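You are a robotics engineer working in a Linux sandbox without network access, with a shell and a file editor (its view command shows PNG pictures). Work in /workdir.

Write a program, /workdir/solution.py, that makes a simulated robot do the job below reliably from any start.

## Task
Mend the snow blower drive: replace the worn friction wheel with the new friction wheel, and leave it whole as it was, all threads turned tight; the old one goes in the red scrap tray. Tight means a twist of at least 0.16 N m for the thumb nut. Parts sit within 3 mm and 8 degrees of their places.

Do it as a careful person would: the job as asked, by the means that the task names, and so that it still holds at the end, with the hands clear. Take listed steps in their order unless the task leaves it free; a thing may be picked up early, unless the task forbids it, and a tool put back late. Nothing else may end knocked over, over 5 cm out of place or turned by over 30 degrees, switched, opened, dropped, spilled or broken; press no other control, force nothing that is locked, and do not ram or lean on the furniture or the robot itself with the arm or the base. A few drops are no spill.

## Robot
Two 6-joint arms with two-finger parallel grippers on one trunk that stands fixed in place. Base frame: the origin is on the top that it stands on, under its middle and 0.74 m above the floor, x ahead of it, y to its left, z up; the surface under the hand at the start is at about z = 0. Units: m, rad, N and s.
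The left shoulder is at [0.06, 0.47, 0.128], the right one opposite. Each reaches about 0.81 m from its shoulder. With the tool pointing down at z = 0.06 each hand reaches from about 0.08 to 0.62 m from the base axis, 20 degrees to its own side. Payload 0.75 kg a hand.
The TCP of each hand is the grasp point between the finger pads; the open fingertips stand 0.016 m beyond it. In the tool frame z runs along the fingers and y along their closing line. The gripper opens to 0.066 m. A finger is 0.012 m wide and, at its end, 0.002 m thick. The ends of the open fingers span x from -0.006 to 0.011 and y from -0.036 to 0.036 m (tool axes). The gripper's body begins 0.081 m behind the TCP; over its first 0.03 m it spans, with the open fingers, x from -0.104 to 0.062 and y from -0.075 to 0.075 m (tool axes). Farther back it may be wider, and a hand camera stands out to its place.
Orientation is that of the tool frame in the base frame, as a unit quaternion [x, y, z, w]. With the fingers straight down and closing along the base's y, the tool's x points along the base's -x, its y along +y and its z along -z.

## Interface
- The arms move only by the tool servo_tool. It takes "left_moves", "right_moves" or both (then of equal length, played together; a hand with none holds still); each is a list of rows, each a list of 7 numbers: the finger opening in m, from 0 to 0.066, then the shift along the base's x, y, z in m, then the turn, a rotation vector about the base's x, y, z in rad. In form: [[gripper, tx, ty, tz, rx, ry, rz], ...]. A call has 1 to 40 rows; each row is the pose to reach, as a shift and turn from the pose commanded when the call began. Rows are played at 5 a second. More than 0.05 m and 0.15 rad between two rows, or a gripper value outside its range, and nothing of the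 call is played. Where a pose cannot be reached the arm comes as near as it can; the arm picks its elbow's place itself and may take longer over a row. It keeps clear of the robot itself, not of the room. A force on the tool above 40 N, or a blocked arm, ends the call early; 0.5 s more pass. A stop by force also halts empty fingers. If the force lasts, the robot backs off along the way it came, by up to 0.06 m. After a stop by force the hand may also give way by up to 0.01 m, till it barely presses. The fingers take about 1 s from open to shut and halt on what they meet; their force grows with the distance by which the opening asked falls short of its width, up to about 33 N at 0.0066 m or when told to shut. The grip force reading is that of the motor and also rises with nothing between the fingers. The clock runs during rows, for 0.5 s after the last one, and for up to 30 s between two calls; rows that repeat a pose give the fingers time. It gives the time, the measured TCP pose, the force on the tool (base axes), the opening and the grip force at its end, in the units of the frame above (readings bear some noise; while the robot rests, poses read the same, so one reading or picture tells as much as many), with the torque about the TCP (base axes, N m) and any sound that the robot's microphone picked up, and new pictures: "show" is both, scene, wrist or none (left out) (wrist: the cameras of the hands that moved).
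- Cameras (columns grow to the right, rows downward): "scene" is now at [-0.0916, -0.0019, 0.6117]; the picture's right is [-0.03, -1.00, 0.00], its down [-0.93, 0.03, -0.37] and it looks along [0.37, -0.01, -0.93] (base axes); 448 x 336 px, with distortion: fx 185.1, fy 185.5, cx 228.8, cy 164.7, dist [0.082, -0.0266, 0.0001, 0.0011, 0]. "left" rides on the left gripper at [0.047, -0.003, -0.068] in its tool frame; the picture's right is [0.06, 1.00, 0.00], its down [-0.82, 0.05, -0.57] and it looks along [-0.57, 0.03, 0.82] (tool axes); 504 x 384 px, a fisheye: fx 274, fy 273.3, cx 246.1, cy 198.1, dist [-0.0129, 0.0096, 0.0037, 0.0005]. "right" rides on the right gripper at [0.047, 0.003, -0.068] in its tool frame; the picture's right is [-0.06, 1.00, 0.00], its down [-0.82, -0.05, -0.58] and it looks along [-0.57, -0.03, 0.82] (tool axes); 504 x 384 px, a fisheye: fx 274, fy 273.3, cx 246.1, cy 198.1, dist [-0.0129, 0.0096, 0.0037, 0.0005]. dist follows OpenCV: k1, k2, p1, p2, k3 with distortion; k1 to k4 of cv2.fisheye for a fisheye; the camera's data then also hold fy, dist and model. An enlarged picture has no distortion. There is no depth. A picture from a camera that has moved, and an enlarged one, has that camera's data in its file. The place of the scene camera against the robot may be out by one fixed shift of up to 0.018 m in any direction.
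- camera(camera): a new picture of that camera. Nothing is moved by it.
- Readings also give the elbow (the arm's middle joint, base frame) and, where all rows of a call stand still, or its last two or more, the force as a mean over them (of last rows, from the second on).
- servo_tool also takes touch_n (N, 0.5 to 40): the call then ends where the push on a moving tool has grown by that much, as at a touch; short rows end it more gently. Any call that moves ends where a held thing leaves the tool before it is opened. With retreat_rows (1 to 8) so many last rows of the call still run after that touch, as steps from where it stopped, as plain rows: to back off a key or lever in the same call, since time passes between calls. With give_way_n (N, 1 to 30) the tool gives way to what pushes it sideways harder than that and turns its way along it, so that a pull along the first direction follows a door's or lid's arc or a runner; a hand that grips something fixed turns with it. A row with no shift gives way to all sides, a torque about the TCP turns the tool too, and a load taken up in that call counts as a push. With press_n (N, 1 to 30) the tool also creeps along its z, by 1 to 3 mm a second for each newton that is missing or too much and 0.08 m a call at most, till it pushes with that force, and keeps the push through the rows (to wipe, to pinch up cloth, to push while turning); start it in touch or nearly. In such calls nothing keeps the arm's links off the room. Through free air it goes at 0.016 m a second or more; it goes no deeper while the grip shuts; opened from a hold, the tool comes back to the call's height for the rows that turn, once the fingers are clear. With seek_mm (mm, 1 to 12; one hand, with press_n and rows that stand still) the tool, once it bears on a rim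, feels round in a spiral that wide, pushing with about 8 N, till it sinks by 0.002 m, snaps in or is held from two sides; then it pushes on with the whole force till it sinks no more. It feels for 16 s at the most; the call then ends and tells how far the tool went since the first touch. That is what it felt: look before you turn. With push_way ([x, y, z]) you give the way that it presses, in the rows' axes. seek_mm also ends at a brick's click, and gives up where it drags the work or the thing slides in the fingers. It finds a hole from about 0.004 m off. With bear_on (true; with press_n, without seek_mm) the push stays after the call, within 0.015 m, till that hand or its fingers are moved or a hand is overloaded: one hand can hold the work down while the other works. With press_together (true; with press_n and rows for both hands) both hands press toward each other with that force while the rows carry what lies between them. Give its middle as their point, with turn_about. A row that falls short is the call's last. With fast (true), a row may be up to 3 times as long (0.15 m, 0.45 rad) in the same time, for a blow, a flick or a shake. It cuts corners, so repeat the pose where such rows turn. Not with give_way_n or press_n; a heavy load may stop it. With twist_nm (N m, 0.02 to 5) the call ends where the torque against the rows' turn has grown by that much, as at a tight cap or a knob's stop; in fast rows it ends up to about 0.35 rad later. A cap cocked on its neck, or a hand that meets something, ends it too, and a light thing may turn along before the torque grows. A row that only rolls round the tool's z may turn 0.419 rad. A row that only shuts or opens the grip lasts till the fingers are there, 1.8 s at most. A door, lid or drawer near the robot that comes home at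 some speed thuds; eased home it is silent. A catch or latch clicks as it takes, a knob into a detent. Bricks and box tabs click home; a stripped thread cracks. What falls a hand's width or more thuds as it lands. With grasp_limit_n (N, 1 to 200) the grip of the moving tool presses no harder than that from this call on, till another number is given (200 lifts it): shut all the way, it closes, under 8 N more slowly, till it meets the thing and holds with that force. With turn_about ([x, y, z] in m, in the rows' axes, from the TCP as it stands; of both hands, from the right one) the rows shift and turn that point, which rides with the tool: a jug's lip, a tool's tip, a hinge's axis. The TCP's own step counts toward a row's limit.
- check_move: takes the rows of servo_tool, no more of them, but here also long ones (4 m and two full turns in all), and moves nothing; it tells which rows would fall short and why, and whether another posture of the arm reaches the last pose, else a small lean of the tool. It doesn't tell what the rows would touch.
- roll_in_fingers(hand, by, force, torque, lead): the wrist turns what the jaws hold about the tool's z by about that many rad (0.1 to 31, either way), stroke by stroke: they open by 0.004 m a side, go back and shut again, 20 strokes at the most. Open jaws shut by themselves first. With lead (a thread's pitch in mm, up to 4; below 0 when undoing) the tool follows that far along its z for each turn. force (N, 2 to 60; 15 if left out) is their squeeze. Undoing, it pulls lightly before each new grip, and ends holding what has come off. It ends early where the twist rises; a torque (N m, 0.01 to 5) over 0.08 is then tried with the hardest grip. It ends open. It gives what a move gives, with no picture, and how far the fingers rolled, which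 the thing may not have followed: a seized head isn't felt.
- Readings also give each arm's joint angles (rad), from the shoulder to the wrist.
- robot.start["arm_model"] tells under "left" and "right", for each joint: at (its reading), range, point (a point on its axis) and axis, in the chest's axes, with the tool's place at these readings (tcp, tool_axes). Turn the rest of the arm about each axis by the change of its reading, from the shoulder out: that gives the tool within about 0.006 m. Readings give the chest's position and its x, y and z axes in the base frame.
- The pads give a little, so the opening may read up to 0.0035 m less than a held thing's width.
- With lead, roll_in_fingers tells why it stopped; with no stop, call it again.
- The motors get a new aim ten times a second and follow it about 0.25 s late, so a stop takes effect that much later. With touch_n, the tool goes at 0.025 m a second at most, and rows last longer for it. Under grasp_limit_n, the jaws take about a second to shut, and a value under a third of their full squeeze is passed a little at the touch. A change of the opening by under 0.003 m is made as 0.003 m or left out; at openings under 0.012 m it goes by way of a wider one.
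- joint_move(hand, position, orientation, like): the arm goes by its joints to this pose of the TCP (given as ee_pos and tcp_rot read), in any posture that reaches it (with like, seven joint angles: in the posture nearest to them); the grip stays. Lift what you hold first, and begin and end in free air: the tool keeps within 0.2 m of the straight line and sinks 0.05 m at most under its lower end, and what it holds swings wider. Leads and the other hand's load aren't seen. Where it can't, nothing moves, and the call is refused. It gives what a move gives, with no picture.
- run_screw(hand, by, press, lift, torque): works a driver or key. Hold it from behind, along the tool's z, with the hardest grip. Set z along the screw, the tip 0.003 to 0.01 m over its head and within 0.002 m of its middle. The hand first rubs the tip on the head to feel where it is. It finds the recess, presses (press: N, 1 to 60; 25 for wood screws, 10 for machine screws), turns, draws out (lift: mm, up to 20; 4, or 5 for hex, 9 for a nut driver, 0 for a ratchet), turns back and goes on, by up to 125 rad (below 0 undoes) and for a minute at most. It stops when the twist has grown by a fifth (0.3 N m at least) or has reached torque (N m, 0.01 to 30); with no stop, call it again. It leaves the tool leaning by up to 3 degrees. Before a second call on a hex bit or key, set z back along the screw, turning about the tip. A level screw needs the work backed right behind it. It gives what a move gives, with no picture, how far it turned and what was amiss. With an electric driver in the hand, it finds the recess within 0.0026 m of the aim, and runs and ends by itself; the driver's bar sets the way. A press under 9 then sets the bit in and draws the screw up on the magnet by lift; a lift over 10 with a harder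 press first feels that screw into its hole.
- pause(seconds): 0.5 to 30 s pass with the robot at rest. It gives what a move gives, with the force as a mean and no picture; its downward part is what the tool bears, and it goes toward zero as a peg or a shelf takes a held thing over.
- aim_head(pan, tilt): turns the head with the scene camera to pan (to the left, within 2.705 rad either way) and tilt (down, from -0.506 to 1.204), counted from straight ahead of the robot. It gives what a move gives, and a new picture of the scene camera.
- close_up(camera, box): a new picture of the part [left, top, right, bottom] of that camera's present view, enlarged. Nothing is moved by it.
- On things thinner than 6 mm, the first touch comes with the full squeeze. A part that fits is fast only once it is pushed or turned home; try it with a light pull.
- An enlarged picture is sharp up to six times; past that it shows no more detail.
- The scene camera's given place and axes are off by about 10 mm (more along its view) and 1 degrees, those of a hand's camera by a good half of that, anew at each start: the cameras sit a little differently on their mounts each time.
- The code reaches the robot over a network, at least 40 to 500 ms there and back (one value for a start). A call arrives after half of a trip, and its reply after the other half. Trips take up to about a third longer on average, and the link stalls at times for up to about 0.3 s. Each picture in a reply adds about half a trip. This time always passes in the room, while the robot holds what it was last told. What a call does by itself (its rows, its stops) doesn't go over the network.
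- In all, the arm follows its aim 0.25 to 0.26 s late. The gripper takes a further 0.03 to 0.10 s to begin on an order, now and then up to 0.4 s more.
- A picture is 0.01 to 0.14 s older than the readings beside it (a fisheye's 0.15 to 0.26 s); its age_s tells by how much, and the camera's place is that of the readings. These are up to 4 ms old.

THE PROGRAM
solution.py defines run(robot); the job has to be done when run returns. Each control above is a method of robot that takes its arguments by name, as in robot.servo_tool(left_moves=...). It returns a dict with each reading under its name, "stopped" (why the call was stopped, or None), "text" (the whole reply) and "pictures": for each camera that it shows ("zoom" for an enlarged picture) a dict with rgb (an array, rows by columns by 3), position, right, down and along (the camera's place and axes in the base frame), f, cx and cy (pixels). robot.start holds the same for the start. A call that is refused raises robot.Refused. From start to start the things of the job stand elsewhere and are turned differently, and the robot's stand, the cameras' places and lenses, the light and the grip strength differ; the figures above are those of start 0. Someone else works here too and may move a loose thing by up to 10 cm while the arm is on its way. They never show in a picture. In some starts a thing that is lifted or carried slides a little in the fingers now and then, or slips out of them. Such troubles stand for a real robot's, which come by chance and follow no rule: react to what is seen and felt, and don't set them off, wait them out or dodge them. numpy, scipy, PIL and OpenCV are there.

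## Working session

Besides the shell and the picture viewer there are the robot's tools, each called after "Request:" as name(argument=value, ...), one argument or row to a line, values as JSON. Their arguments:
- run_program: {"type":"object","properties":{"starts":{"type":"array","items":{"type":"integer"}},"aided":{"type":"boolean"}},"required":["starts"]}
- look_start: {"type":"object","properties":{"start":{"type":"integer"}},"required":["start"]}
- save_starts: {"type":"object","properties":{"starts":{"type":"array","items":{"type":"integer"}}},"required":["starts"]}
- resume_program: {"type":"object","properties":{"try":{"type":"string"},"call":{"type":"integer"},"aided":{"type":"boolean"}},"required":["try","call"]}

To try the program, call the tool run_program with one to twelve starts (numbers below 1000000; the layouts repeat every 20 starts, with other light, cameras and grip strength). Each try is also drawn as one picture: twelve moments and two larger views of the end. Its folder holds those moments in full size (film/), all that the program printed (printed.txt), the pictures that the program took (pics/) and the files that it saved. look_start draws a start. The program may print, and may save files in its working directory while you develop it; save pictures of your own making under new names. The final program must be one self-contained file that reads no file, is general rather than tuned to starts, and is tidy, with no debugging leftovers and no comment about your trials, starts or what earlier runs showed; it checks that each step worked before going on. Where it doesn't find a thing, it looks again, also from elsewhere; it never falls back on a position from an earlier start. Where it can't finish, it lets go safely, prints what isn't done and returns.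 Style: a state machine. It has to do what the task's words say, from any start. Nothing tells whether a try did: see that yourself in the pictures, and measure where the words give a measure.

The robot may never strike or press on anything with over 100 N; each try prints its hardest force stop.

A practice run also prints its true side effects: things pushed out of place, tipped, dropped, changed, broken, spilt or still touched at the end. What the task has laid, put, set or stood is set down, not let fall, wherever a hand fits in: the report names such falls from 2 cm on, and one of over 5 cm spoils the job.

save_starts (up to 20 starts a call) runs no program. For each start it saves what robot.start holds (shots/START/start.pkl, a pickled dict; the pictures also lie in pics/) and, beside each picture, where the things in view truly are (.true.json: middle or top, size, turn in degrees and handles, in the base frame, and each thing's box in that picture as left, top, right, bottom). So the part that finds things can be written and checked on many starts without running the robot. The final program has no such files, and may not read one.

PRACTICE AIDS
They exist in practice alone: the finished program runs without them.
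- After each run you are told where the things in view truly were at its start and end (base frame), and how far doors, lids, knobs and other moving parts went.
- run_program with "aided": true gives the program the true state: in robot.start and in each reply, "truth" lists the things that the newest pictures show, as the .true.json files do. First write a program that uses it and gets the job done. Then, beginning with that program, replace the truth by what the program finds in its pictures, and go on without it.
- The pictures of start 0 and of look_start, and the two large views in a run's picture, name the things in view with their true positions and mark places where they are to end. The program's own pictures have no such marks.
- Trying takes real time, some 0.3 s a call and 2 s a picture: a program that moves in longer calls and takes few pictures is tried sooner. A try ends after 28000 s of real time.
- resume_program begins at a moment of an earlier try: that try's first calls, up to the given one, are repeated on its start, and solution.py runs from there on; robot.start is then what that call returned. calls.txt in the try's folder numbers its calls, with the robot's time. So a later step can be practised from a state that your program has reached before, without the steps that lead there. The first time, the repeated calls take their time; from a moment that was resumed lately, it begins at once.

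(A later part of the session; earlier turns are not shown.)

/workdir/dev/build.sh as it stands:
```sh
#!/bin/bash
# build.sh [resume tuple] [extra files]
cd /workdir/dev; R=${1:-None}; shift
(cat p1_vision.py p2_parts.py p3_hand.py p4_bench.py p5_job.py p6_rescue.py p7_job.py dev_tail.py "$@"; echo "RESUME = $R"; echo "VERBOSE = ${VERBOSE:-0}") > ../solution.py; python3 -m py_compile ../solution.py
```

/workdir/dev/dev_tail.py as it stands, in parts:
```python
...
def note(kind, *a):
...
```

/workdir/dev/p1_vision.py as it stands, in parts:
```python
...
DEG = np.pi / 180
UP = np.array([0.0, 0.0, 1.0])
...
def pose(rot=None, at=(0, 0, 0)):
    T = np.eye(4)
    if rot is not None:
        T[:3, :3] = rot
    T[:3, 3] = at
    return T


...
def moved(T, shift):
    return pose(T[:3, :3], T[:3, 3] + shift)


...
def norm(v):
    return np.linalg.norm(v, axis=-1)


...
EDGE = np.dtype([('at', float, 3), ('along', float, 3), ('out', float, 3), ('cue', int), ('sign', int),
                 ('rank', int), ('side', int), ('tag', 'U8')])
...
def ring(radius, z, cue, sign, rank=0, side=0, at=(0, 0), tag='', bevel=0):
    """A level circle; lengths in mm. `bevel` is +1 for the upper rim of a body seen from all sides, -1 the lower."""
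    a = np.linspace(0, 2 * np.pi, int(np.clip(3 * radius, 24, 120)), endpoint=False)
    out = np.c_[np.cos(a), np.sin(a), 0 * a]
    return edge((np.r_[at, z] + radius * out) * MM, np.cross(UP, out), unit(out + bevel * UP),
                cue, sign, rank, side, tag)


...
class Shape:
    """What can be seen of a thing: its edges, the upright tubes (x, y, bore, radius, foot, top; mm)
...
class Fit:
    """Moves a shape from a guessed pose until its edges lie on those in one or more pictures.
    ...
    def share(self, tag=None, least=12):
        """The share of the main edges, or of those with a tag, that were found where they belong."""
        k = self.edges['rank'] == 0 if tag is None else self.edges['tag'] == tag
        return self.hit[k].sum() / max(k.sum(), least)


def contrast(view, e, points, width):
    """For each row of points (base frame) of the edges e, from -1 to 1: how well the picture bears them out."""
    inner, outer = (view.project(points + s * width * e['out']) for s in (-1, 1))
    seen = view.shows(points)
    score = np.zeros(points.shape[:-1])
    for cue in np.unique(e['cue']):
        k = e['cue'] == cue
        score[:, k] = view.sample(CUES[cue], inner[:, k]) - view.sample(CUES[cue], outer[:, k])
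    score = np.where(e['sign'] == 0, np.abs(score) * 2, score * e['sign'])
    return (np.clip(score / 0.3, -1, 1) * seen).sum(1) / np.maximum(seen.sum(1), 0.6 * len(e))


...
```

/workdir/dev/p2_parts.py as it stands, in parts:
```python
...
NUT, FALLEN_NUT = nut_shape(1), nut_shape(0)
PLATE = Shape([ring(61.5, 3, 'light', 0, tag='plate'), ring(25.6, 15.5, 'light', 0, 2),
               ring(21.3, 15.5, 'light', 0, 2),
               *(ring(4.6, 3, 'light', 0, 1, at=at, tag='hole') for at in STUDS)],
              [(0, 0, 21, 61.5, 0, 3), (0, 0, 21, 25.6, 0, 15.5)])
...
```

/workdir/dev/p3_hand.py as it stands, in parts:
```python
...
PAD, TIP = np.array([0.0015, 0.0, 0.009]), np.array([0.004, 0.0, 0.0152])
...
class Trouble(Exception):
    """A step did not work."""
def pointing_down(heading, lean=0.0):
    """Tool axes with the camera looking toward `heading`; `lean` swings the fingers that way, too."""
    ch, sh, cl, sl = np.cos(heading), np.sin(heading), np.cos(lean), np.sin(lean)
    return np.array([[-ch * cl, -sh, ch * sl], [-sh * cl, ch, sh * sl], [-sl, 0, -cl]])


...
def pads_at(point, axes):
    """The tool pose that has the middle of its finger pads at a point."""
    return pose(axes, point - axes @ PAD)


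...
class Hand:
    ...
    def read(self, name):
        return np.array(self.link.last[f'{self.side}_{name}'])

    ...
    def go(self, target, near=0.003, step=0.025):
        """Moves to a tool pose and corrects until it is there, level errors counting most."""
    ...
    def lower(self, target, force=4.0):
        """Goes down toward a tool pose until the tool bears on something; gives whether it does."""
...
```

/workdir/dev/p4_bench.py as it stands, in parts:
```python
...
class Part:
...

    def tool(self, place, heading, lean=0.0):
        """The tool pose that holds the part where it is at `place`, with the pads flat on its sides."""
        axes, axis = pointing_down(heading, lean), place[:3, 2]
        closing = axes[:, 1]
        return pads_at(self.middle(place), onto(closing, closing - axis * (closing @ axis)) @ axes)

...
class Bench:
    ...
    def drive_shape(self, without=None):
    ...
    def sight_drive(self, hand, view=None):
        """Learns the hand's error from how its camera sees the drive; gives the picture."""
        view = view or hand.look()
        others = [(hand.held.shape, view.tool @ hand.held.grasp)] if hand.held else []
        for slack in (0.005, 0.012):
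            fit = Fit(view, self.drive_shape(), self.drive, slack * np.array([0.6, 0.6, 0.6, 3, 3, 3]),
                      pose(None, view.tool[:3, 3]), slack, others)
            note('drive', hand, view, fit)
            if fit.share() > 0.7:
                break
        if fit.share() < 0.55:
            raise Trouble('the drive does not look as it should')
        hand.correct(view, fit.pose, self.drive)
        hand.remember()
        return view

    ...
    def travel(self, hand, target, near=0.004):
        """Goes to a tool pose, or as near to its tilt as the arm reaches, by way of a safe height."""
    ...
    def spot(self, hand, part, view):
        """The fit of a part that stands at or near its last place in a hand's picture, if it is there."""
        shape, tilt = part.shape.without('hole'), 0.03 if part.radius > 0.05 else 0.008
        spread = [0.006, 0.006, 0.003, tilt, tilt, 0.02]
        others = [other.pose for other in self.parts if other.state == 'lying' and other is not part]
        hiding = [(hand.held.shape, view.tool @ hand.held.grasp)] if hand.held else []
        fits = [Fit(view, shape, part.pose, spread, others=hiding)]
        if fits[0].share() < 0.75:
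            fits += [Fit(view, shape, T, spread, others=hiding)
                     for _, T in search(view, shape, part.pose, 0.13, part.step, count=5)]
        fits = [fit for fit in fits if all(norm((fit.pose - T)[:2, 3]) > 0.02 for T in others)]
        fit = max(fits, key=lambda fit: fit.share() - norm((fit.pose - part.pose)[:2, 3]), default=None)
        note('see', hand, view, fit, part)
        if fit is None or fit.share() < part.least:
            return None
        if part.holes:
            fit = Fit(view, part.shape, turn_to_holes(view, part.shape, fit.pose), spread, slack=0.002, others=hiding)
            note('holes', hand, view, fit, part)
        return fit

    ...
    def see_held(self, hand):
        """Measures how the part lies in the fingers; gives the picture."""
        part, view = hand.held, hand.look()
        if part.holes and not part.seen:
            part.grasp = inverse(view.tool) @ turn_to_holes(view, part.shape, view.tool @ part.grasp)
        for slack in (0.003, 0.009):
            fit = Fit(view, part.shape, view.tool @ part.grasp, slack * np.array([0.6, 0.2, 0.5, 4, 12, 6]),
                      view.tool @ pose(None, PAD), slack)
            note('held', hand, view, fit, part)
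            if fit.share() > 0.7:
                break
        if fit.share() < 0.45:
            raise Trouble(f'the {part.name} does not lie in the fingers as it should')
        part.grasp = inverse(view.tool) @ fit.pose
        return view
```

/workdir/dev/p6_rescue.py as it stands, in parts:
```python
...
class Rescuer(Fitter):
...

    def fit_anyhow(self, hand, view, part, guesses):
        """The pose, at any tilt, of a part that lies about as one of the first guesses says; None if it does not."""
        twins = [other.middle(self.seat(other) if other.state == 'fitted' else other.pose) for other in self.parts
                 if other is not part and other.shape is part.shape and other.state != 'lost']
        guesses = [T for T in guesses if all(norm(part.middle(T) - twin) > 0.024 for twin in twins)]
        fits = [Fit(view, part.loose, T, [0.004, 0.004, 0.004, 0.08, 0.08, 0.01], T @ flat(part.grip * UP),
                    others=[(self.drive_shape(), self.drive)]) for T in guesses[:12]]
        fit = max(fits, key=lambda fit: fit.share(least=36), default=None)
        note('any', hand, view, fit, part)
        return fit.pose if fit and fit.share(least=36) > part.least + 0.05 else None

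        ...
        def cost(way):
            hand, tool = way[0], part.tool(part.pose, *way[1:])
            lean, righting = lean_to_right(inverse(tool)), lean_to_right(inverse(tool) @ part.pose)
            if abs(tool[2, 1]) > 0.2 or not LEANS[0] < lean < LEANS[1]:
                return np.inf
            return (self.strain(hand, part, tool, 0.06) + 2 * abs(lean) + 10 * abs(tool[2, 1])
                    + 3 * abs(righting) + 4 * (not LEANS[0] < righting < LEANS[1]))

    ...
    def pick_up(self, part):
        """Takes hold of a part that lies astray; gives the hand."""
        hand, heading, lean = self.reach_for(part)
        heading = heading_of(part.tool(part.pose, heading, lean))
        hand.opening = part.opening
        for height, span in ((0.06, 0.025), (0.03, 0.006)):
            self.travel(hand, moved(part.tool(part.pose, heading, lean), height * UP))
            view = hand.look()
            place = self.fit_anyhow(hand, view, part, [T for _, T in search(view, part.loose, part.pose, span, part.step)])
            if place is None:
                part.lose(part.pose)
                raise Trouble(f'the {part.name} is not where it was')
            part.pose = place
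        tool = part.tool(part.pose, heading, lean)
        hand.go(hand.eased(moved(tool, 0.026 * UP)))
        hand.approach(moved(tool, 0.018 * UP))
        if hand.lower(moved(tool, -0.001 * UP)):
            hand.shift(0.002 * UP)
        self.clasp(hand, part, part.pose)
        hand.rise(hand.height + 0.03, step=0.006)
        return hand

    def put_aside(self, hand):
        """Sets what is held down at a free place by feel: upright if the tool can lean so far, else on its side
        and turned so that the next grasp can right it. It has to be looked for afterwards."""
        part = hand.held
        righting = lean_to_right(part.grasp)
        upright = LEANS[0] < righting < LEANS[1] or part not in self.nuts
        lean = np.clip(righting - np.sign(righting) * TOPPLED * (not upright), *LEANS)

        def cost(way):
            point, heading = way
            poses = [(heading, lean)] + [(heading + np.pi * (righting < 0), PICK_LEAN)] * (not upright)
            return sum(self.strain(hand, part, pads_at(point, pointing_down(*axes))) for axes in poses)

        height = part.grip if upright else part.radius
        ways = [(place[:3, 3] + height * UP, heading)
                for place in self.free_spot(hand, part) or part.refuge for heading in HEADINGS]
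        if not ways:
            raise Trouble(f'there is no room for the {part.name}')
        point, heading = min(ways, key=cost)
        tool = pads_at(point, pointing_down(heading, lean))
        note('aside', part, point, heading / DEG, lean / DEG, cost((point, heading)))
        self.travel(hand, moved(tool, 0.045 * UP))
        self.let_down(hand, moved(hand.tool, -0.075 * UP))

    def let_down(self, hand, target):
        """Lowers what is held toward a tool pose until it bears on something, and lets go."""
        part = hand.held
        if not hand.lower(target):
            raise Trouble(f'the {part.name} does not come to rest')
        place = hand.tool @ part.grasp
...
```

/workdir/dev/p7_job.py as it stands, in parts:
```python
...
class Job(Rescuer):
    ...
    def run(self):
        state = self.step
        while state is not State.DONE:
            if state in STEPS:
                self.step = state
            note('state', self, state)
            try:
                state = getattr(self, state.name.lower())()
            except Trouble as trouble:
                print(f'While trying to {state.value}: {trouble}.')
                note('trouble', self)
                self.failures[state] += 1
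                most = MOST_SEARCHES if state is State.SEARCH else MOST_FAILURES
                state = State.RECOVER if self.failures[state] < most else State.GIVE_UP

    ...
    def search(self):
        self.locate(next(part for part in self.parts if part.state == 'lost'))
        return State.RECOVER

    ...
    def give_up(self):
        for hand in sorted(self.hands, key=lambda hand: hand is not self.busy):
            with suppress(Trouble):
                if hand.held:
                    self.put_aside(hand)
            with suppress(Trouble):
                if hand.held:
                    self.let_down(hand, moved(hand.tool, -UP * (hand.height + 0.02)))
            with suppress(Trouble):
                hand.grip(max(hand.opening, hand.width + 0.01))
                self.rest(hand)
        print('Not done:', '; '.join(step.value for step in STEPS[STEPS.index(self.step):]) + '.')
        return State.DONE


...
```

```bash
cd /workdir/dev; mkdir -p bak2; cp p*.py dev_tail.py bak2/; python3 - <<'E'
import re
def sub(f,a,b):
    s=open(f).read(); assert s.count(a)==1,(f,a,s.count(a)); open(f,'w').write(s.replace(a,b))
sub('p2_parts.py',"""PLATE = Shape([ring(61.5, 3, 'light', 0, tag='plate'), ring(25.6, 15.5, 'light', 0, 2),
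               ring(21.3, 15.5, 'light', 0, 2),
""","""PLATE = Shape([ring(61.5, 3, 'light', 0, tag='plate'),
               *(ring(radius, 15.5, 'light', 0, 2, tag='collar') for radius in (25.6, 21.3)),
""")
sub('p4_bench.py',"""    def tool(self, place, heading, lean=0.0):
""","""    def likeness(self, fit, least=12):
        \"\"\"How well a fit bears the part out. The plate's steel rim can melt into the table, so its collar counts.\"\"\"
        return np.mean([fit.share(least=least)] + [fit.share('collar')] * (self.shape is PLATE))

    def tool(self, place, heading, lean=0.0):
""")
sub('p4_bench.py',"""        if fits[0].share() < 0.75:""","""        if part.likeness(fits[0]) < 0.75:""")
sub('p4_bench.py',"""key=lambda fit: fit.share() - norm((fit.pose - part.pose)[:2, 3]), default=None)""","""key=lambda fit: part.likeness(fit) - norm((fit.pose - part.pose)[:2, 3]), default=None)""")
sub('p4_bench.py',"""        if fit is None or fit.share() < part.least:""","""        if fit is None or part.likeness(fit) < part.least:""")
sub('p6_rescue.py',"""key=lambda fit: fit.share(least=36), default=None)""","""key=lambda fit: part.likeness(fit, 36), default=None)""")
sub('p6_rescue.py',"""if fit and fit.share(least=36) > part.least""","""if fit and part.likeness(fit, 36) > part.least""")
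sub('p6_rescue.py',"""            place = self.fit_anyhow(hand, view, part, [T for _, T in search(view, part.loose, part.pose, span, part.step)])
""","""            found = search(view, part.loose, part.pose, span, part.step)
            place = self.fit_anyhow(hand, view, part, [T for _, T in found])
""")
sub('p6_rescue.py',"""        and turned so that the next grasp can right it. It has to be looked for afterwards.\"\"\"""","""        and turned so that the next grasp can right it. With no such place in reach, it goes down where it is.
        It has to be looked for afterwards.\"\"\"""")
sub('p6_rescue.py',"""        if not ways:
            raise Trouble(f'there is no room for the {part.name}')
        point, heading = min(ways, key=cost)
        tool = pads_at(point, pointing_down(heading, lean))
        note('aside', part, point, heading / DEG, lean / DEG, cost((point, heading)))
        self.travel(hand, moved(tool, 0.045 * UP))
        self.let_down(hand, moved(hand.tool, -0.075 * UP))

    def let_down(self, hand, target):
        \"\"\"Lowers what is held toward a tool pose until it bears on something, and lets go.\"\"\"
        part = hand.held
        if not hand.lower(target):
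""","""        ways = [way for way in ways if np.isfinite(cost(way))]
        if ways:
            point, heading = min(ways, key=cost)
            note('aside', part, point, heading / DEG, lean / DEG, cost((point, heading)))
            self.travel(hand, pads_at(point + 0.045 * UP, pointing_down(heading, lean)))
        self.let_down(hand)

    def let_down(self, hand):
        \"\"\"Lowers what is held until it bears on something, and lets go.\"\"\"
        part = hand.held
        if not hand.lower(moved(hand.tool, -UP * (hand.height + 0.015))):
""")
sub('p7_job.py',"self.let_down(hand, moved(hand.tool, -UP * (hand.height + 0.02)))","self.let_down(hand)")
sub('p4_bench.py',"""        for slack in (0.003, 0.009):
            fit = Fit(view, part.shape, view.tool @ part.grasp, slack * np.array([0.6, 0.2, 0.5, 4, 12, 6]),
                      view.tool @ pose(None, PAD), slack)
            note('held', hand, view, fit, part)
            if fit.share() > 0.7:
                break
        if fit.share() < 0.45:
""","""        fit = best_fit(Fit(view, part.shape, view.tool @ part.grasp, slack * np.array([0.6, 0.2, 0.5, 4, 12, 6]),
                           view.tool @ pose(None, PAD), slack) for slack in (0.003, 0.009))
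        note('held', hand, view, fit, part)
        if fit.share() < 0.45:
""")
sub('p4_bench.py',"""        for slack in (0.005, 0.012):
            fit = Fit(view, self.drive_shape(), self.drive, slack * np.array([0.6, 0.6, 0.6, 3, 3, 3]),
                      pose(None, view.tool[:3, 3]), slack, others)
            note('drive', hand, view, fit)
            if fit.share() > 0.7:
                break
""","""        fit = best_fit(Fit(view, self.drive_shape(), self.drive, slack * np.array([0.6, 0.6, 0.6, 3, 3, 3]),
                           pose(None, view.tool[:3, 3]), slack, others) for slack in (0.005, 0.012))
        note('drive', hand, view, fit)
""")
sub('p1_vision.py',"""def contrast(view, e, points, width):
""","""def best_fit(fits):
    \"\"\"The first good one of some fits, else the best.\"\"\"
    tried = []
    for fit in fits:
        tried.append(fit)
        if fit.share() > 0.7:
            break
    return max(tried, key=Fit.share)


def contrast(view, e, points, width):
""")
E
grep -n "doubt" p*.py dev_tail.py; grep -h -B3 -A3 " held . 0.\(06\|35\|47\|54\|45\|50\|52\)" ../runs/0{24,27}*/notes.txt | cut -c1-170
```

```text
p1_vision.py:312:        self.edges, self.hit, self.doubt = np.zeros(0, EDGE), np.zeros(0, bool), np.array(spread)
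p1_vision.py:316:            self.doubt = np.sqrt(np.diag(np.linalg.inv(weighted @ J + prior)))
123 stroke 7.16 miss [-1.1,-0.5,0.2,-0.1,0.0,-1.1] dz 0.6 hd -141 F[1.2,-0.6,-1.2] T[0.26,0.03,-0.07] w25.5   [([0.34, 0.0, 0.08], -118.0, 0)]
125 stroke 7.48 miss [-0.8,-0.6,0.4,0.1,0.1,-0.4] dz 7.9 hd -141 F[-3.3,-4.3,-1.3] T[0.02,-0.05,-0.03] w25.5   [([0.338, -0.001, 0.088], -29.0, 1)]
126 pull 19.5 F[-1.6,-4.0,-1.1] T[0.01,-0.05,-0.04] w25.5   [([0.338, -0.001, 0.108], -29.0, 1)]
130 held r 0.50 foot:0.75 nut:0.50 post:0.08 x[-3.0,-0.3,-1.2,0.1,0.2,-0.0] pad[-1.8,-0.3,6.2] axis[-1.0,0.1]
130 held r 1.00 foot:0.83 nut:1.00 x[-1.1,-0.1,-7.3,-0.4,0.8,0.0] pad[0.2,-0.1,0.1] axis[-1.5,-0.4]
139 held r 1.00 foot:0.83 nut:1.00 x[-0.0,-0.0,0.3,-0.0,-0.3,0.0] pad[0.1,-0.1,0.5] axis[-1.2,-0.5]
139 see r 1.00 bearing:1.00 x[0.5,0.3,-3.1,-0.0,-0.0,-0.0] at[310.1,-165.1,-3.1] yaw-10.6 [([0.312, -0.169, 0.006], -100.0, 0)]
--
468 holes r 0.90 hole:1.00 plate:0.90 x[0.2,-0.1,0.0,0.2,0.2,0.2] at[393.1,-381.4,0.0] yaw-9.3 [([0.391, -0.38, 0.008], -100.0, 0)]
474 clasp clamp plate [393.4,-380.9,21.3] F[-0.8,0.0,4.0] T[0.2,-0.01,0.1] w51.5   [([0.391, -0.38, 0.008], -101.0, 0)]
476 held r 0.90 hole:0.96 plate:0.90 x[-0.6,0.1,-0.2,0.1,0.3,0.2] pad[-1.2,0.1,0.6] axis[-1.6,0.1]
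481 held r 0.47 hole:0.65 plate:0.47 x[0.6,-0.2,2.9,-0.1,-3.2,1.0] pad[-0.7,-0.2,3.4] axis[1.6,-0.0]
481 held r 0.85 hole:0.93 plate:0.85 x[0.4,-0.1,7.0,-0.0,0.2,0.3] pad[-0.8,-0.0,7.6] axis[-1.9,0.0]
487 held r 0.94 hole:0.97 plate:0.94 x[0.3,-0.5,-0.0,-0.5,-0.3,0.0] pad[-0.5,-0.5,7.6] axis[-1.5,-0.5]
491 lower [-0.2,-0.2] [2.8,0.6,-0.2,0.5] u51.8 F[0.2,-0.5,3.4] T[0.12,0.19,0.04] w51.5 row 8 (right hand): TOUCH 
--
457 holes r 0.93 hole:0.93 plate:0.93 x[0.1,0.0,-0.0,-0.0,0.0,0.1] at[324.2,-321.1,-0.1] yaw-60.4 [([0.324, -0.317, 0.008], -151.0, 0)]
462 clasp clamp plate [325.0,-320.8,21.0] F[-0.1,1.1,4.1] T[0.38,0.19,-0.01] w51.5   [([0.324, -0.317, 0.008], -151.0, 0)]
464 held r 0.96 hole:0.95 plate:0.96 x[0.0,0.2,-0.1,0.4,-0.3,-0.3] pad[-0.6,0.2,0.4] axis[1.2,0.4]
469 held r 0.54 hole:0.62 plate:0.54 x[0.5,0.2,1.7,0.0,-2.9,-0.9] pad[-0.1,0.4,2.1] axis[4.0,0.4]
469 held r 0.96 hole:0.92 plate:0.96 x[0.2,0.3,6.0,0.5,-0.2,0.1] pad[-0.4,0.5,6.4] axis[1.4,0.8]
478 held r 0.90 hole:0.97 plate:0.90 x[-0.1,-0.1,-0.2,0.0,0.4,-0.1] pad[-0.5,0.4,6.2] axis[1.0,0.8]
484 lower [-0.3,0.0] [4.3,1.3,-0.2,-0.1] u53.3 F[-0.6,-0.3,0.7] T[-0.12,0.01,0.01] w51.5  
--
125 stroke 7.05 miss [-0.5,0.1,0.3,0.0,0.0,-0.4] dz 0.4 hd -130 F[-2.3,0.6,-3.8] T[-0.43,-0.15,-0.05] w25.4   [([0.34, 0.0, 0.08], -143.0, 0)]
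127 stroke 7.37 miss [0.5,-0.0,0.1,0.1,-0.1,-0.4] dz 9.7 hd -129 F[0.5,-1.4,2.1] T[0.06,0.06,0.0] w25.4   [([0.342, 0.001, 0.09], -51.0, 1)]
128 pull 19.3 F[-2.5,3.9,-1.8] T[-0.08,0.06,-0.02] w25.4   [([0.341, 0.002, 0.11], -51.0, 1)]
130 held l 0.45 foot:0.58 nut:0.45 post:0.00 x[0.8,0.1,-0.1,-0.0,1.6,-0.0] pad[-2.5,0.1,9.5] axis[-0.8,-0.0]
130 held l 0.97 foot:0.50 nut:0.97 x[3.3,0.4,-9.6,0.3,2.2,-0.1] pad[0.1,0.3,0.0] axis[-1.5,0.3]
139 held l 0.93 foot:0.50 nut:0.93 x[0.9,-0.2,3.0,0.1,-0.1,-0.0] pad[0.9,0.1,3.0] axis[-1.4,0.4]
145 lower [0.3,0.7] [21.0,-0.2,0.5,-0.1] u1.1 F[1.1,1.0,2.2] T[0.04,-0.08,0.0] w25.4 row 6 (left hand): TOUCH 
--
288 stroke 6.94 miss [-1.1,-0.5,1.6,-0.1,-0.1,-0.6] dz 0.3 hd 109 F[2.2,4.7,0.3] T[-0.01,-0.26,-0.04] w25.4   [([0.265, 0.007, 0.08], -152.0, 0)]
290 stroke 7.29 miss [-0.2,0.4,0.6,0.1,0.0,-0.6] dz 5.1 hd 109 F[0.3,-0.1,-0.9] T[0.06,-0.05,-0.07] w25.4   [([0.265, 0.006, 0.085], -52.0, 0)]
291 pull 17.4 F[-1.5,-2.1,-1.0] T[0.01,-0.05,-0.02] w25.4   [([0.264, 0.005, 0.102], -52.0, 1)]
293 held r 0.52 foot:0.75 nut:0.52 x[-0.0,-0.0,-0.2,0.1,1.4,0.0] pad[-1.6,-0.0,4.1] axis[-1.5,0.1]
293 held r 0.90 foot:0.75 nut:0.90 x[1.5,0.1,-4.9,0.5,2.1,-0.0] pad[-0.1,0.0,-0.5] axis[-2.2,0.5]
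298 held r 1.00 foot:0.75 nut:1.00 x[-0.3,0.1,0.7,-0.0,-0.5,0.0] pad[-0.3,0.1,0.2] axis[-1.7,0.5]
298 see r 0.00  x[0.0,0.0,0.0,0.0,0.0,0.0] at[203.7,-286.0,0.0] yaw-0.0 [([0.207, -0.291, 0.012], -125.0, 0)]
--
35 drive r 1.00 bearing:1.00 foot:0.90 nut:1.00 plate:1.00 post:0.88 shaft:0.75 x[-0.1,0.1,-0.3,0.0,0.1,0.1] err[-0.6,-0.4,-0.6,0.8,-1.3,0.8] z154 hd50
37 drive r 1.00 bearing:1.00 foot:0.85 nut:1.00 plate:1.00 post:0.76 shaft:0.62 x[0.2,-0.1,-0.1,-0.0,0.0,-0.1] err[-0.5,-0.5,-0.3,0.8,-1.4,0.7] z144 hd50
42 clasp bearing [241.1,-2.9,120.1] F[1.8,3.0,2.4] T[-0.12,0.03,-0.07] w38.9   [([0.24, 0.0, 0.111], -90.0, 0)]
44 held r 0.06 bearing:0.05 x[0.4,0.1,0.1,0.0,-0.2,0.0] pad[1.0,0.1,-0.8] axis[0.2,0.0]
44 held r 0.35 bearing:0.24 x[4.1,-2.2,3.4,-0.6,-3.0,-0.1] pad[4.7,-2.2,2.6] axis[3.0,-0.6]
44 trouble the bearing does not lie in the fingers as it should
44 trouble [('new frict', [0.092, -0.259, 0.012], 0), ('clamp pla', [0.24, 0.0, 0.061], 0), ('thumb nut', [0.29, 0.0, 0.073], 0), ('thumb nut', [0.215, 0.043, 0.073], 0),
44 state === RECOVER t=68 wall=39
```

```bash
cd /workdir/dev; python3 - <<'E'
def sub(f,a,b):
    s=open(f).read(); assert s.count(a)==1,(f,a,s.count(a)); open(f,'w').write(s.replace(a,b))
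sub('p1_vision.py',"self.edges, self.hit, self.doubt = np.zeros(0, EDGE), np.zeros(0, bool), np.array(spread)","self.edges, self.hit = np.zeros(0, EDGE), np.zeros(0, bool)")
sub('p1_vision.py',"            self.doubt = np.sqrt(np.diag(np.linalg.inv(weighted @ J + prior)))\n","")
sub('p7_job.py',"            except Trouble as trouble:","            except (Trouble, np.linalg.LinAlgError) as trouble:")
E
cat > p0_head.py <<'E'
"""Replaces the worn friction wheel of a snow blower drive.

The drive is a stack on an upright shaft: friction wheel, clamp plate, three thumb nuts on studs, ball bearing.
The program takes the stack apart from the top, parks the parts at free places on the table, sets the worn wheel
down in the scrap tray and builds the stack up again round the new wheel. `Job` is the state machine.

Things are found by fitting their outlines to the edges in the pictures. The motors' readings are some millimetres
and degrees off, so each hand learns its error from what its camera sees, and makes the last of the way by touch.
"""
E
cat > final.sh <<'E'
#!/bin/bash
cd /workdir/dev
cat p0_head.py p1_vision.py p2_parts.py p3_hand.py p4_bench.py p5_job.py p6_rescue.py p7_job.py | grep -vE "^\s*note\(" > ../solution.py
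python3 -m py_compile ../solution.py; awk 'length>120{print FILENAME": "FNR" too long"}' ../solution.py; grep -n "note(" ../solution.py; wc -l ../solution.py
python3 - <<'P'
import ast,collections
s=open('/workdir/solution.py').read(); t=ast.parse(s)
use=collections.Counter(); defs=set()
for n in ast.walk(t):
    if isinstance(n,ast.Name): (use.update([n.id]) if isinstance(n.ctx,ast.Load) else defs.add(n.id))
    elif isinstance(n,ast.Attribute): (use.update([n.attr]) if isinstance(n.ctx,ast.Load) else defs.add(n.attr))
    elif isinstance(n,(ast.FunctionDef,ast.ClassDef)): defs.add(n.name)
    elif isinstance(n,ast.arg): defs.add(n.arg)
    elif isinstance(n,ast.alias): defs.add(n.asname or n.name)
print('unused:',sorted(d for d in defs if not use[d] and not d.startswith('_')))
for f in ast.walk(t):
    if isinstance(f,ast.FunctionDef):
        st={n.id for n in ast.walk(f) if isinstance(n,ast.Name) and isinstance(n.ctx,ast.Store)}|{a.arg for a in ast.walk(f) if isinstance(a,ast.arg)}
        ld={n.id for n in ast.walk(f) if isinstance(n,ast.Name) and isinstance(n.ctx,ast.Load)}
        if st-ld-{'_','self'}: print(f.name,st-ld-{'_'})
P
E
chmod +x final.sh; ./final.sh; ./build.sh None
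```

```text
1869 ../solution.py
unused: ['fit_bearing', 'fit_plate', 'fit_wheel', 'give_up', 'inspect', 'lift_plate', 'pull_bearing', 'push_bearing', 'recover', 'retrieve', 'scrap_wheel', 'screw_nuts', 'survey', 'undo_nuts']
fit_anyhow {'hand'}
ends {'hand'}
```

```bash
cd /workdir/dev; sed -i "s/def fit_anyhow(self, hand, view, part, guesses)/def fit_anyhow(self, view, part, guesses)/; s/note('any', hand, view/note('any', self.busy, view/; s/self.fit_anyhow(hand, view/self.fit_anyhow(view/" p6_rescue.py; grep -n "fit_anyhow" *.py; ./final.sh; ./build.sh None
```

```text
p6_rescue.py:36:    def fit_anyhow(self, view, part, guesses):
p6_rescue.py:66:        place = self.fit_anyhow(view, part, perches)
p6_rescue.py:69:                place = self.fit_anyhow(view, part, self.restings(view, part, centre, span))
p6_rescue.py:78:        return self.fit_anyhow(view, part, self.restings(view, part, point, 0.3))
p6_rescue.py:127:            place = self.fit_anyhow(view, part, [T for _, T in found])
t13.py:11:        j.fit_anyhow(None,v,j.nuts[2],j.restings(v,j.nuts[2],pt,0.3))
1869 ../solution.py
unused: ['fit_bearing', 'fit_plate', 'fit_wheel', 'give_up', 'inspect', 'lift_plate', 'pull_bearing', 'push_bearing', 'recover', 'retrieve', 'scrap_wheel', 'screw_nuts', 'survey', 'undo_nuts']
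ends {'hand'}
```

Request:
run_program(
  starts=[20,21,22,23,25,31],
  aided=true,
)

```text
start 20: the program ran to its end; ended at 1484 s after 841 calls; force stops 0; side effects: none; picture: runs/038_start20/film.png
truly, at the start (base frame, m): new friction wheel middle [0.067, -0.276, 0.012], turned 172.0 degrees; clamp plate middle [0.29, -0.1, 0.061], turned -90.0 degrees; thumb nut middle [0.34, -0.1, 0.073], turned -90.0 degrees; thumb nut middle [0.265, -0.057, 0.073], turned -90.0 degrees; thumb nut middle [0.265, -0.143, 0.073], turned -90.0 degrees; ball bearing middle [0.29, -0.1, 0.111], turned -90.0 degrees; worn friction wheel middle [0.29, -0.1, 0.062], turned -90.0 degrees; scrap top [0.28, 0.17, 0.004], turned -90.0 degrees; red scrap tray middle [0.28, 0.17, 0.013], turned -90.0 degrees; leaflet middle [0.534, 0.114, 0.133], turned -82.0 degrees
truly, at the end (base frame, m): new friction wheel middle [0.29, -0.1, 0.062], turned -90.0 degrees; clamp plate middle [0.29, -0.101, 0.061], turned -90.0 degrees; thumb nut middle [0.34, -0.1, 0.073], turned -155.0 degrees; thumb nut middle [0.265, -0.057, 0.073], turned 176.0 degrees; thumb nut middle [0.265, -0.143, 0.073], turned -124.0 degrees; ball bearing middle [0.29, -0.1, 0.111], turned -91.0 degrees; worn friction wheel middle [0.281, 0.17, 0.016], turned -69.0 degrees; scrap top [0.28, 0.17, 0.004], turned -90.0 degrees; red scrap tray middle [0.28, 0.17, 0.013], turned -90.0 degrees
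The new friction wheel is on, the drive is whole and tight, and the worn wheel is in the scrap tray.
0:SURVEY 27:PULL_BEARIN 59:UNDO_NUTS 143:UNDO_NUTS 224:UNDO_NUTS 306:UNDO_NUTS 306:LIFT_PLATE 338:SCRAP_WHEEL 385:FIT_WHEEL 442:FIT_PLATE 485:SCREW_NUTS 517:SCREW_NUTS 583:SCREW_NUTS 619:SCREW_NUTS 678:SCREW_NUTS 715:SCREW_NUTS 775:SCREW_NUTS 775:FIT_BEARING 811:PUSH_BEARIN 831:INSPECT wall 646

start 21: the program ran to its end; ended at 1870 s after 853 calls; force stops 0; side effects: none; picture: runs/038_start21/film.png
truly, at the start (base frame, m): new friction wheel middle [0.189, -0.258, 0.012], turned 61.0 degrees; clamp plate middle [0.29, 0.0, 0.061], turned -90.0 degrees; thumb nut middle [0.34, 0.0, 0.073], turned -90.0 degrees; thumb nut middle [0.265, 0.043, 0.073], turned -90.0 degrees; thumb nut middle [0.265, -0.043, 0.073], turned -90.0 degrees; ball bearing middle [0.29, 0.0, 0.111], turned -90.0 degrees; worn friction wheel middle [0.29, 0.0, 0.062], turned -90.0 degrees; scrap top [0.28, 0.27, 0.004], turned -90.0 degrees; leaflet middle [0.517, 0.139, 0.133], turned -87.0 degrees; red scrap tray middle [0.28, 0.27, 0.013], turned -90.0 degrees
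truly, at the end (base frame, m): new friction wheel middle [0.29, -0.001, 0.062], turned 30.0 degrees; clamp plate middle [0.289, 0.0, 0.061], turned -90.0 degrees; thumb nut middle [0.34, 0.0, 0.073], turned -40.0 degrees; thumb nut middle [0.265, 0.043, 0.073], turned -111.0 degrees; thumb nut middle [0.265, -0.043, 0.073], turned -52.0 degrees; ball bearing middle [0.29, 0.0, 0.111], turned -90.0 degrees; worn friction wheel middle [0.278, 0.269, 0.016], turned -131.0 degrees; scrap top [0.28, 0.27, 0.004], turned -90.0 degrees; red scrap tray middle [0.28, 0.27, 0.013], turned -90.0 degrees
The new friction wheel is on, the drive is whole and tight, and the worn wheel is in the scrap tray.
0:SURVEY 28:PULL_BEARIN 61:UNDO_NUTS 154:UNDO_NUTS 235:UNDO_NUTS 316:UNDO_NUTS 316:LIFT_PLATE 354:SCRAP_WHEEL 398:FIT_WHEEL 448:FIT_PLATE 486:SCREW_NUTS 526:SCREW_NUTS 592:SCREW_NUTS 635:SCREW_NUTS 696:SCREW_NUTS 731:SCREW_NUTS 792:SCREW_NUTS 792:FIT_BEARING 823:PUSH_BEARIN 847:INSPECT wall 754

start 22: the program ran to its end; ended at 1576 s after 854 calls; force stops 0; side effects: none; picture: runs/038_start22/film.png
truly, at the start (base frame, m): new friction wheel middle [0.423, -0.23, 0.012], turned -14.0 degrees; clamp plate middle [0.29, -0.05, 0.061], turned -90.0 degrees; thumb nut middle [0.34, -0.05, 0.073], turned -90.0 degrees; thumb nut middle [0.265, -0.007, 0.073], turned -90.0 degrees; thumb nut middle [0.265, -0.093, 0.073], turned -90.0 degrees; ball bearing middle [0.29, -0.05, 0.111], turned -90.0 degrees; worn friction wheel middle [0.29, -0.05, 0.062], turned -90.0 degrees; scrap top [0.28, 0.22, 0.004], turned -90.0 degrees; leaflet middle [0.522, 0.105, 0.133], turned -82.0 degrees; red scrap tray middle [0.28, 0.22, 0.013], turned -90.0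 degrees
truly, at the end (base frame, m): new friction wheel middle [0.29, -0.051, 0.062], turned 30.0 degrees; clamp plate middle [0.29, -0.051, 0.061], turned -90.0 degrees; thumb nut middle [0.34, -0.05, 0.073], turned -170.0 degrees; thumb nut middle [0.265, -0.007, 0.073], turned -176.0 degrees; thumb nut middle [0.265, -0.093, 0.073], turned -105.0 degrees; ball bearing middle [0.29, -0.05, 0.111], turned -89.0 degrees; worn friction wheel middle [0.28, 0.218, 0.016], turned -69.0 degrees; scrap top [0.28, 0.22, 0.004], turned -90.0 degrees; red scrap tray middle [0.28, 0.22, 0.013], turned -90.0 degrees
The new friction wheel is on, the drive is whole and tight, and the worn wheel is in the scrap tray.
0:SURVEY 30:PULL_BEARIN 65:UNDO_NUTS 152:UNDO_NUTS 233:UNDO_NUTS 314:UNDO_NUTS 314:LIFT_PLATE 352:SCRAP_WHEEL 397:FIT_WHEEL 452:FIT_PLATE 488:SCREW_NUTS 520:SCREW_NUTS 589:SCREW_NUTS 630:SCREW_NUTS 688:SCREW_NUTS 729:SCREW_NUTS 789:SCREW_NUTS 789:FIT_BEARING 824:PUSH_BEARIN 844:INSPECT wall 685

start 23: the program ran to its end; ended at 1744 s after 858 calls; force stops 0; side effects: none; picture: runs/038_start23/film.png
truly, at the start (base frame, m): new friction wheel middle [0.183, -0.149, 0.012], turned -76.0 degrees; clamp plate middle [0.34, -0.1, 0.061], turned -90.0 degrees; thumb nut middle [0.39, -0.1, 0.073], turned -90.0 degrees; thumb nut middle [0.315, -0.057, 0.073], turned -90.0 degrees; thumb nut middle [0.315, -0.143, 0.073], turned -90.0 degrees; ball bearing middle [0.34, -0.1, 0.111], turned -90.0 degrees; worn friction wheel middle [0.34, -0.1, 0.062], turned -90.0 degrees; scrap top [0.33, 0.17, 0.004], turned -90.0 degrees; red scrap tray middle [0.33, 0.17, 0.013], turned -90.0 degrees; leaflet middle [0.554, 0.122, 0.133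], turned -94.0 degrees
truly, at the end (base frame, m): new friction wheel middle [0.34, -0.101, 0.062], turned 30.0 degrees; clamp plate middle [0.341, -0.101, 0.061], turned -90.0 degrees; thumb nut middle [0.39, -0.1, 0.073], turned -157.0 degrees; thumb nut middle [0.315, -0.057, 0.073], turned -159.0 degrees; thumb nut middle [0.315, -0.143, 0.073], turned -139.0 degrees; ball bearing middle [0.34, -0.1, 0.111], turned -91.0 degrees; worn friction wheel middle [0.325, 0.165, 0.016], turned -84.0 degrees; scrap top [0.33, 0.17, 0.004], turned -90.0 degrees; red scrap tray middle [0.33, 0.17, 0.013], turned -90.0 degrees
The new friction wheel is on, the drive is whole and tight, and the worn wheel is in the scrap tray.
0:SURVEY 28:PULL_BEARIN 62:UNDO_NUTS 160:UNDO_NUTS 242:UNDO_NUTS 320:UNDO_NUTS 320:LIFT_PLATE 359:SCRAP_WHEEL 406:FIT_WHEEL 456:FIT_PLATE 494:SCREW_NUTS 531:SCREW_NUTS 605:SCREW_NUTS 636:SCREW_NUTS 698:SCREW_NUTS 733:SCREW_NUTS 793:SCREW_NUTS 793:FIT_BEARING 830:PUSH_BEARIN 848:INSPECT wall 734

start 25: the program ran to its end; ended at 1769 s after 878 calls; force stops 0; side effects: none; picture: runs/038_start25/film.png
truly, at the start (base frame, m): new friction wheel middle [0.147, -0.174, 0.012], turned -158.0 degrees; clamp plate middle [0.29, 0.05, 0.061], turned -90.0 degrees; thumb nut middle [0.34, 0.05, 0.073], turned -90.0 degrees; thumb nut middle [0.265, 0.093, 0.073], turned -90.0 degrees; thumb nut middle [0.265, 0.007, 0.073], turned -90.0 degrees; ball bearing middle [0.29, 0.05, 0.111], turned -90.0 degrees; worn friction wheel middle [0.29, 0.05, 0.062], turned -90.0 degrees; scrap top [0.28, 0.32, 0.004], turned -90.0 degrees; red scrap tray middle [0.28, 0.32, 0.013], turned -90.0 degrees; leaflet middle [0.552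, 0.269, 0.133], turned -89.0 degrees
truly, at the end (base frame, m): new friction wheel middle [0.29, 0.049, 0.062], turned 150.0 degrees; clamp plate middle [0.29, 0.05, 0.061], turned -90.0 degrees; thumb nut middle [0.34, 0.05, 0.073], turned 47.0 degrees; thumb nut middle [0.265, 0.093, 0.073], turned -124.0 degrees; thumb nut middle [0.265, 0.007, 0.073], turned -100.0 degrees; ball bearing middle [0.29, 0.05, 0.111], turned -89.0 degrees; worn friction wheel middle [0.28, 0.321, 0.016], turned -40.0 degrees; scrap top [0.28, 0.32, 0.004], turned -90.0 degrees; red scrap tray middle [0.28, 0.32, 0.013], turned -90.0 degrees; leaflet middle [0.552, 0.269, 0.133], turned -89.0 degrees
While trying to put the clamp plate on: the clamp plate slipped out of the fingers.
    463 servo<move<rise<fetch<take<mount_disc
The new friction wheel is on, the drive is whole and tight, and the worn wheel is in the scrap tray.
0:SURVEY 29:PULL_BEARIN 65:UNDO_NUTS 158:UNDO_NUTS 234:UNDO_NUTS 317:UNDO_NUTS 317:LIFT_PLATE 353:SCRAP_WHEEL 394:FIT_WHEEL 449:FIT_PLATE 463:RECOVER 466:SEARCH 468:RECOVER 469:FIT_PLATE 514:SCREW_NUTS 555:SCREW_NUTS 627:SCREW_NUTS 659:SCREW_NUTS 718:SCREW_NUTS 752:SCREW_NUTS 814:SCREW_NUTS 814:FIT_BEARING 856:PUSH_BEARIN 872:INSPECT wall 734

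start 31: the program ran to its end; ended at 1521 s after 864 calls; force stops 0; side effects: none; picture: runs/038_start31/film.png
truly, at the start (base frame, m): new friction wheel middle [0.218, -0.355, 0.012], turned -75.0 degrees; clamp plate middle [0.24, 0.0, 0.061], turned -90.0 degrees; thumb nut middle [0.29, 0.0, 0.073], turned -90.0 degrees; thumb nut middle [0.215, 0.043, 0.073], turned -90.0 degrees; thumb nut middle [0.215, -0.043, 0.073], turned -90.0 degrees; ball bearing middle [0.24, 0.0, 0.111], turned -90.0 degrees; worn friction wheel middle [0.24, 0.0, 0.062], turned -90.0 degrees; scrap top [0.23, 0.27, 0.004], turned -90.0 degrees; leaflet middle [0.503, 0.316, 0.133], turned -89.0 degrees; red scrap tray middle [0.23, 0.27, 0.013], turned -90.0 degrees
truly, at the end (base frame, m): new friction wheel middle [0.239, 0.0, 0.062], turned -90.0 degrees; clamp plate middle [0.24, 0.0, 0.061], turned -90.0 degrees; thumb nut middle [0.29, 0.0, 0.073], turned 165.0 degrees; thumb nut middle [0.215, 0.043, 0.073], turned 50.0 degrees; thumb nut middle [0.215, -0.043, 0.073], turned -93.0 degrees; ball bearing middle [0.24, 0.0, 0.111], turned -87.0 degrees; worn friction wheel middle [0.227, 0.271, 0.016], turned -70.0 degrees; scrap top [0.23, 0.27, 0.004], turned -90.0 degrees; leaflet middle [0.503, 0.316, 0.133], turned -89.0 degrees; red scrap tray middle [0.23, 0.27, 0.013], turned -90.0 degrees
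The new friction wheel is on, the drive is whole and tight, and the worn wheel is in the scrap tray.
0:SURVEY 29:PULL_BEARIN 61:UNDO_NUTS 151:UNDO_NUTS 245:UNDO_NUTS 321:UNDO_NUTS 321:LIFT_PLATE 360:SCRAP_WHEEL 400:FIT_WHEEL 455:FIT_PLATE 499:SCREW_NUTS 532:SCREW_NUTS 597:SCREW_NUTS 629:SCREW_NUTS 706:SCREW_NUTS 738:SCREW_NUTS 799:SCREW_NUTS 799:FIT_BEARING 835:PUSH_BEARIN 858:INSPECT wall 675
```

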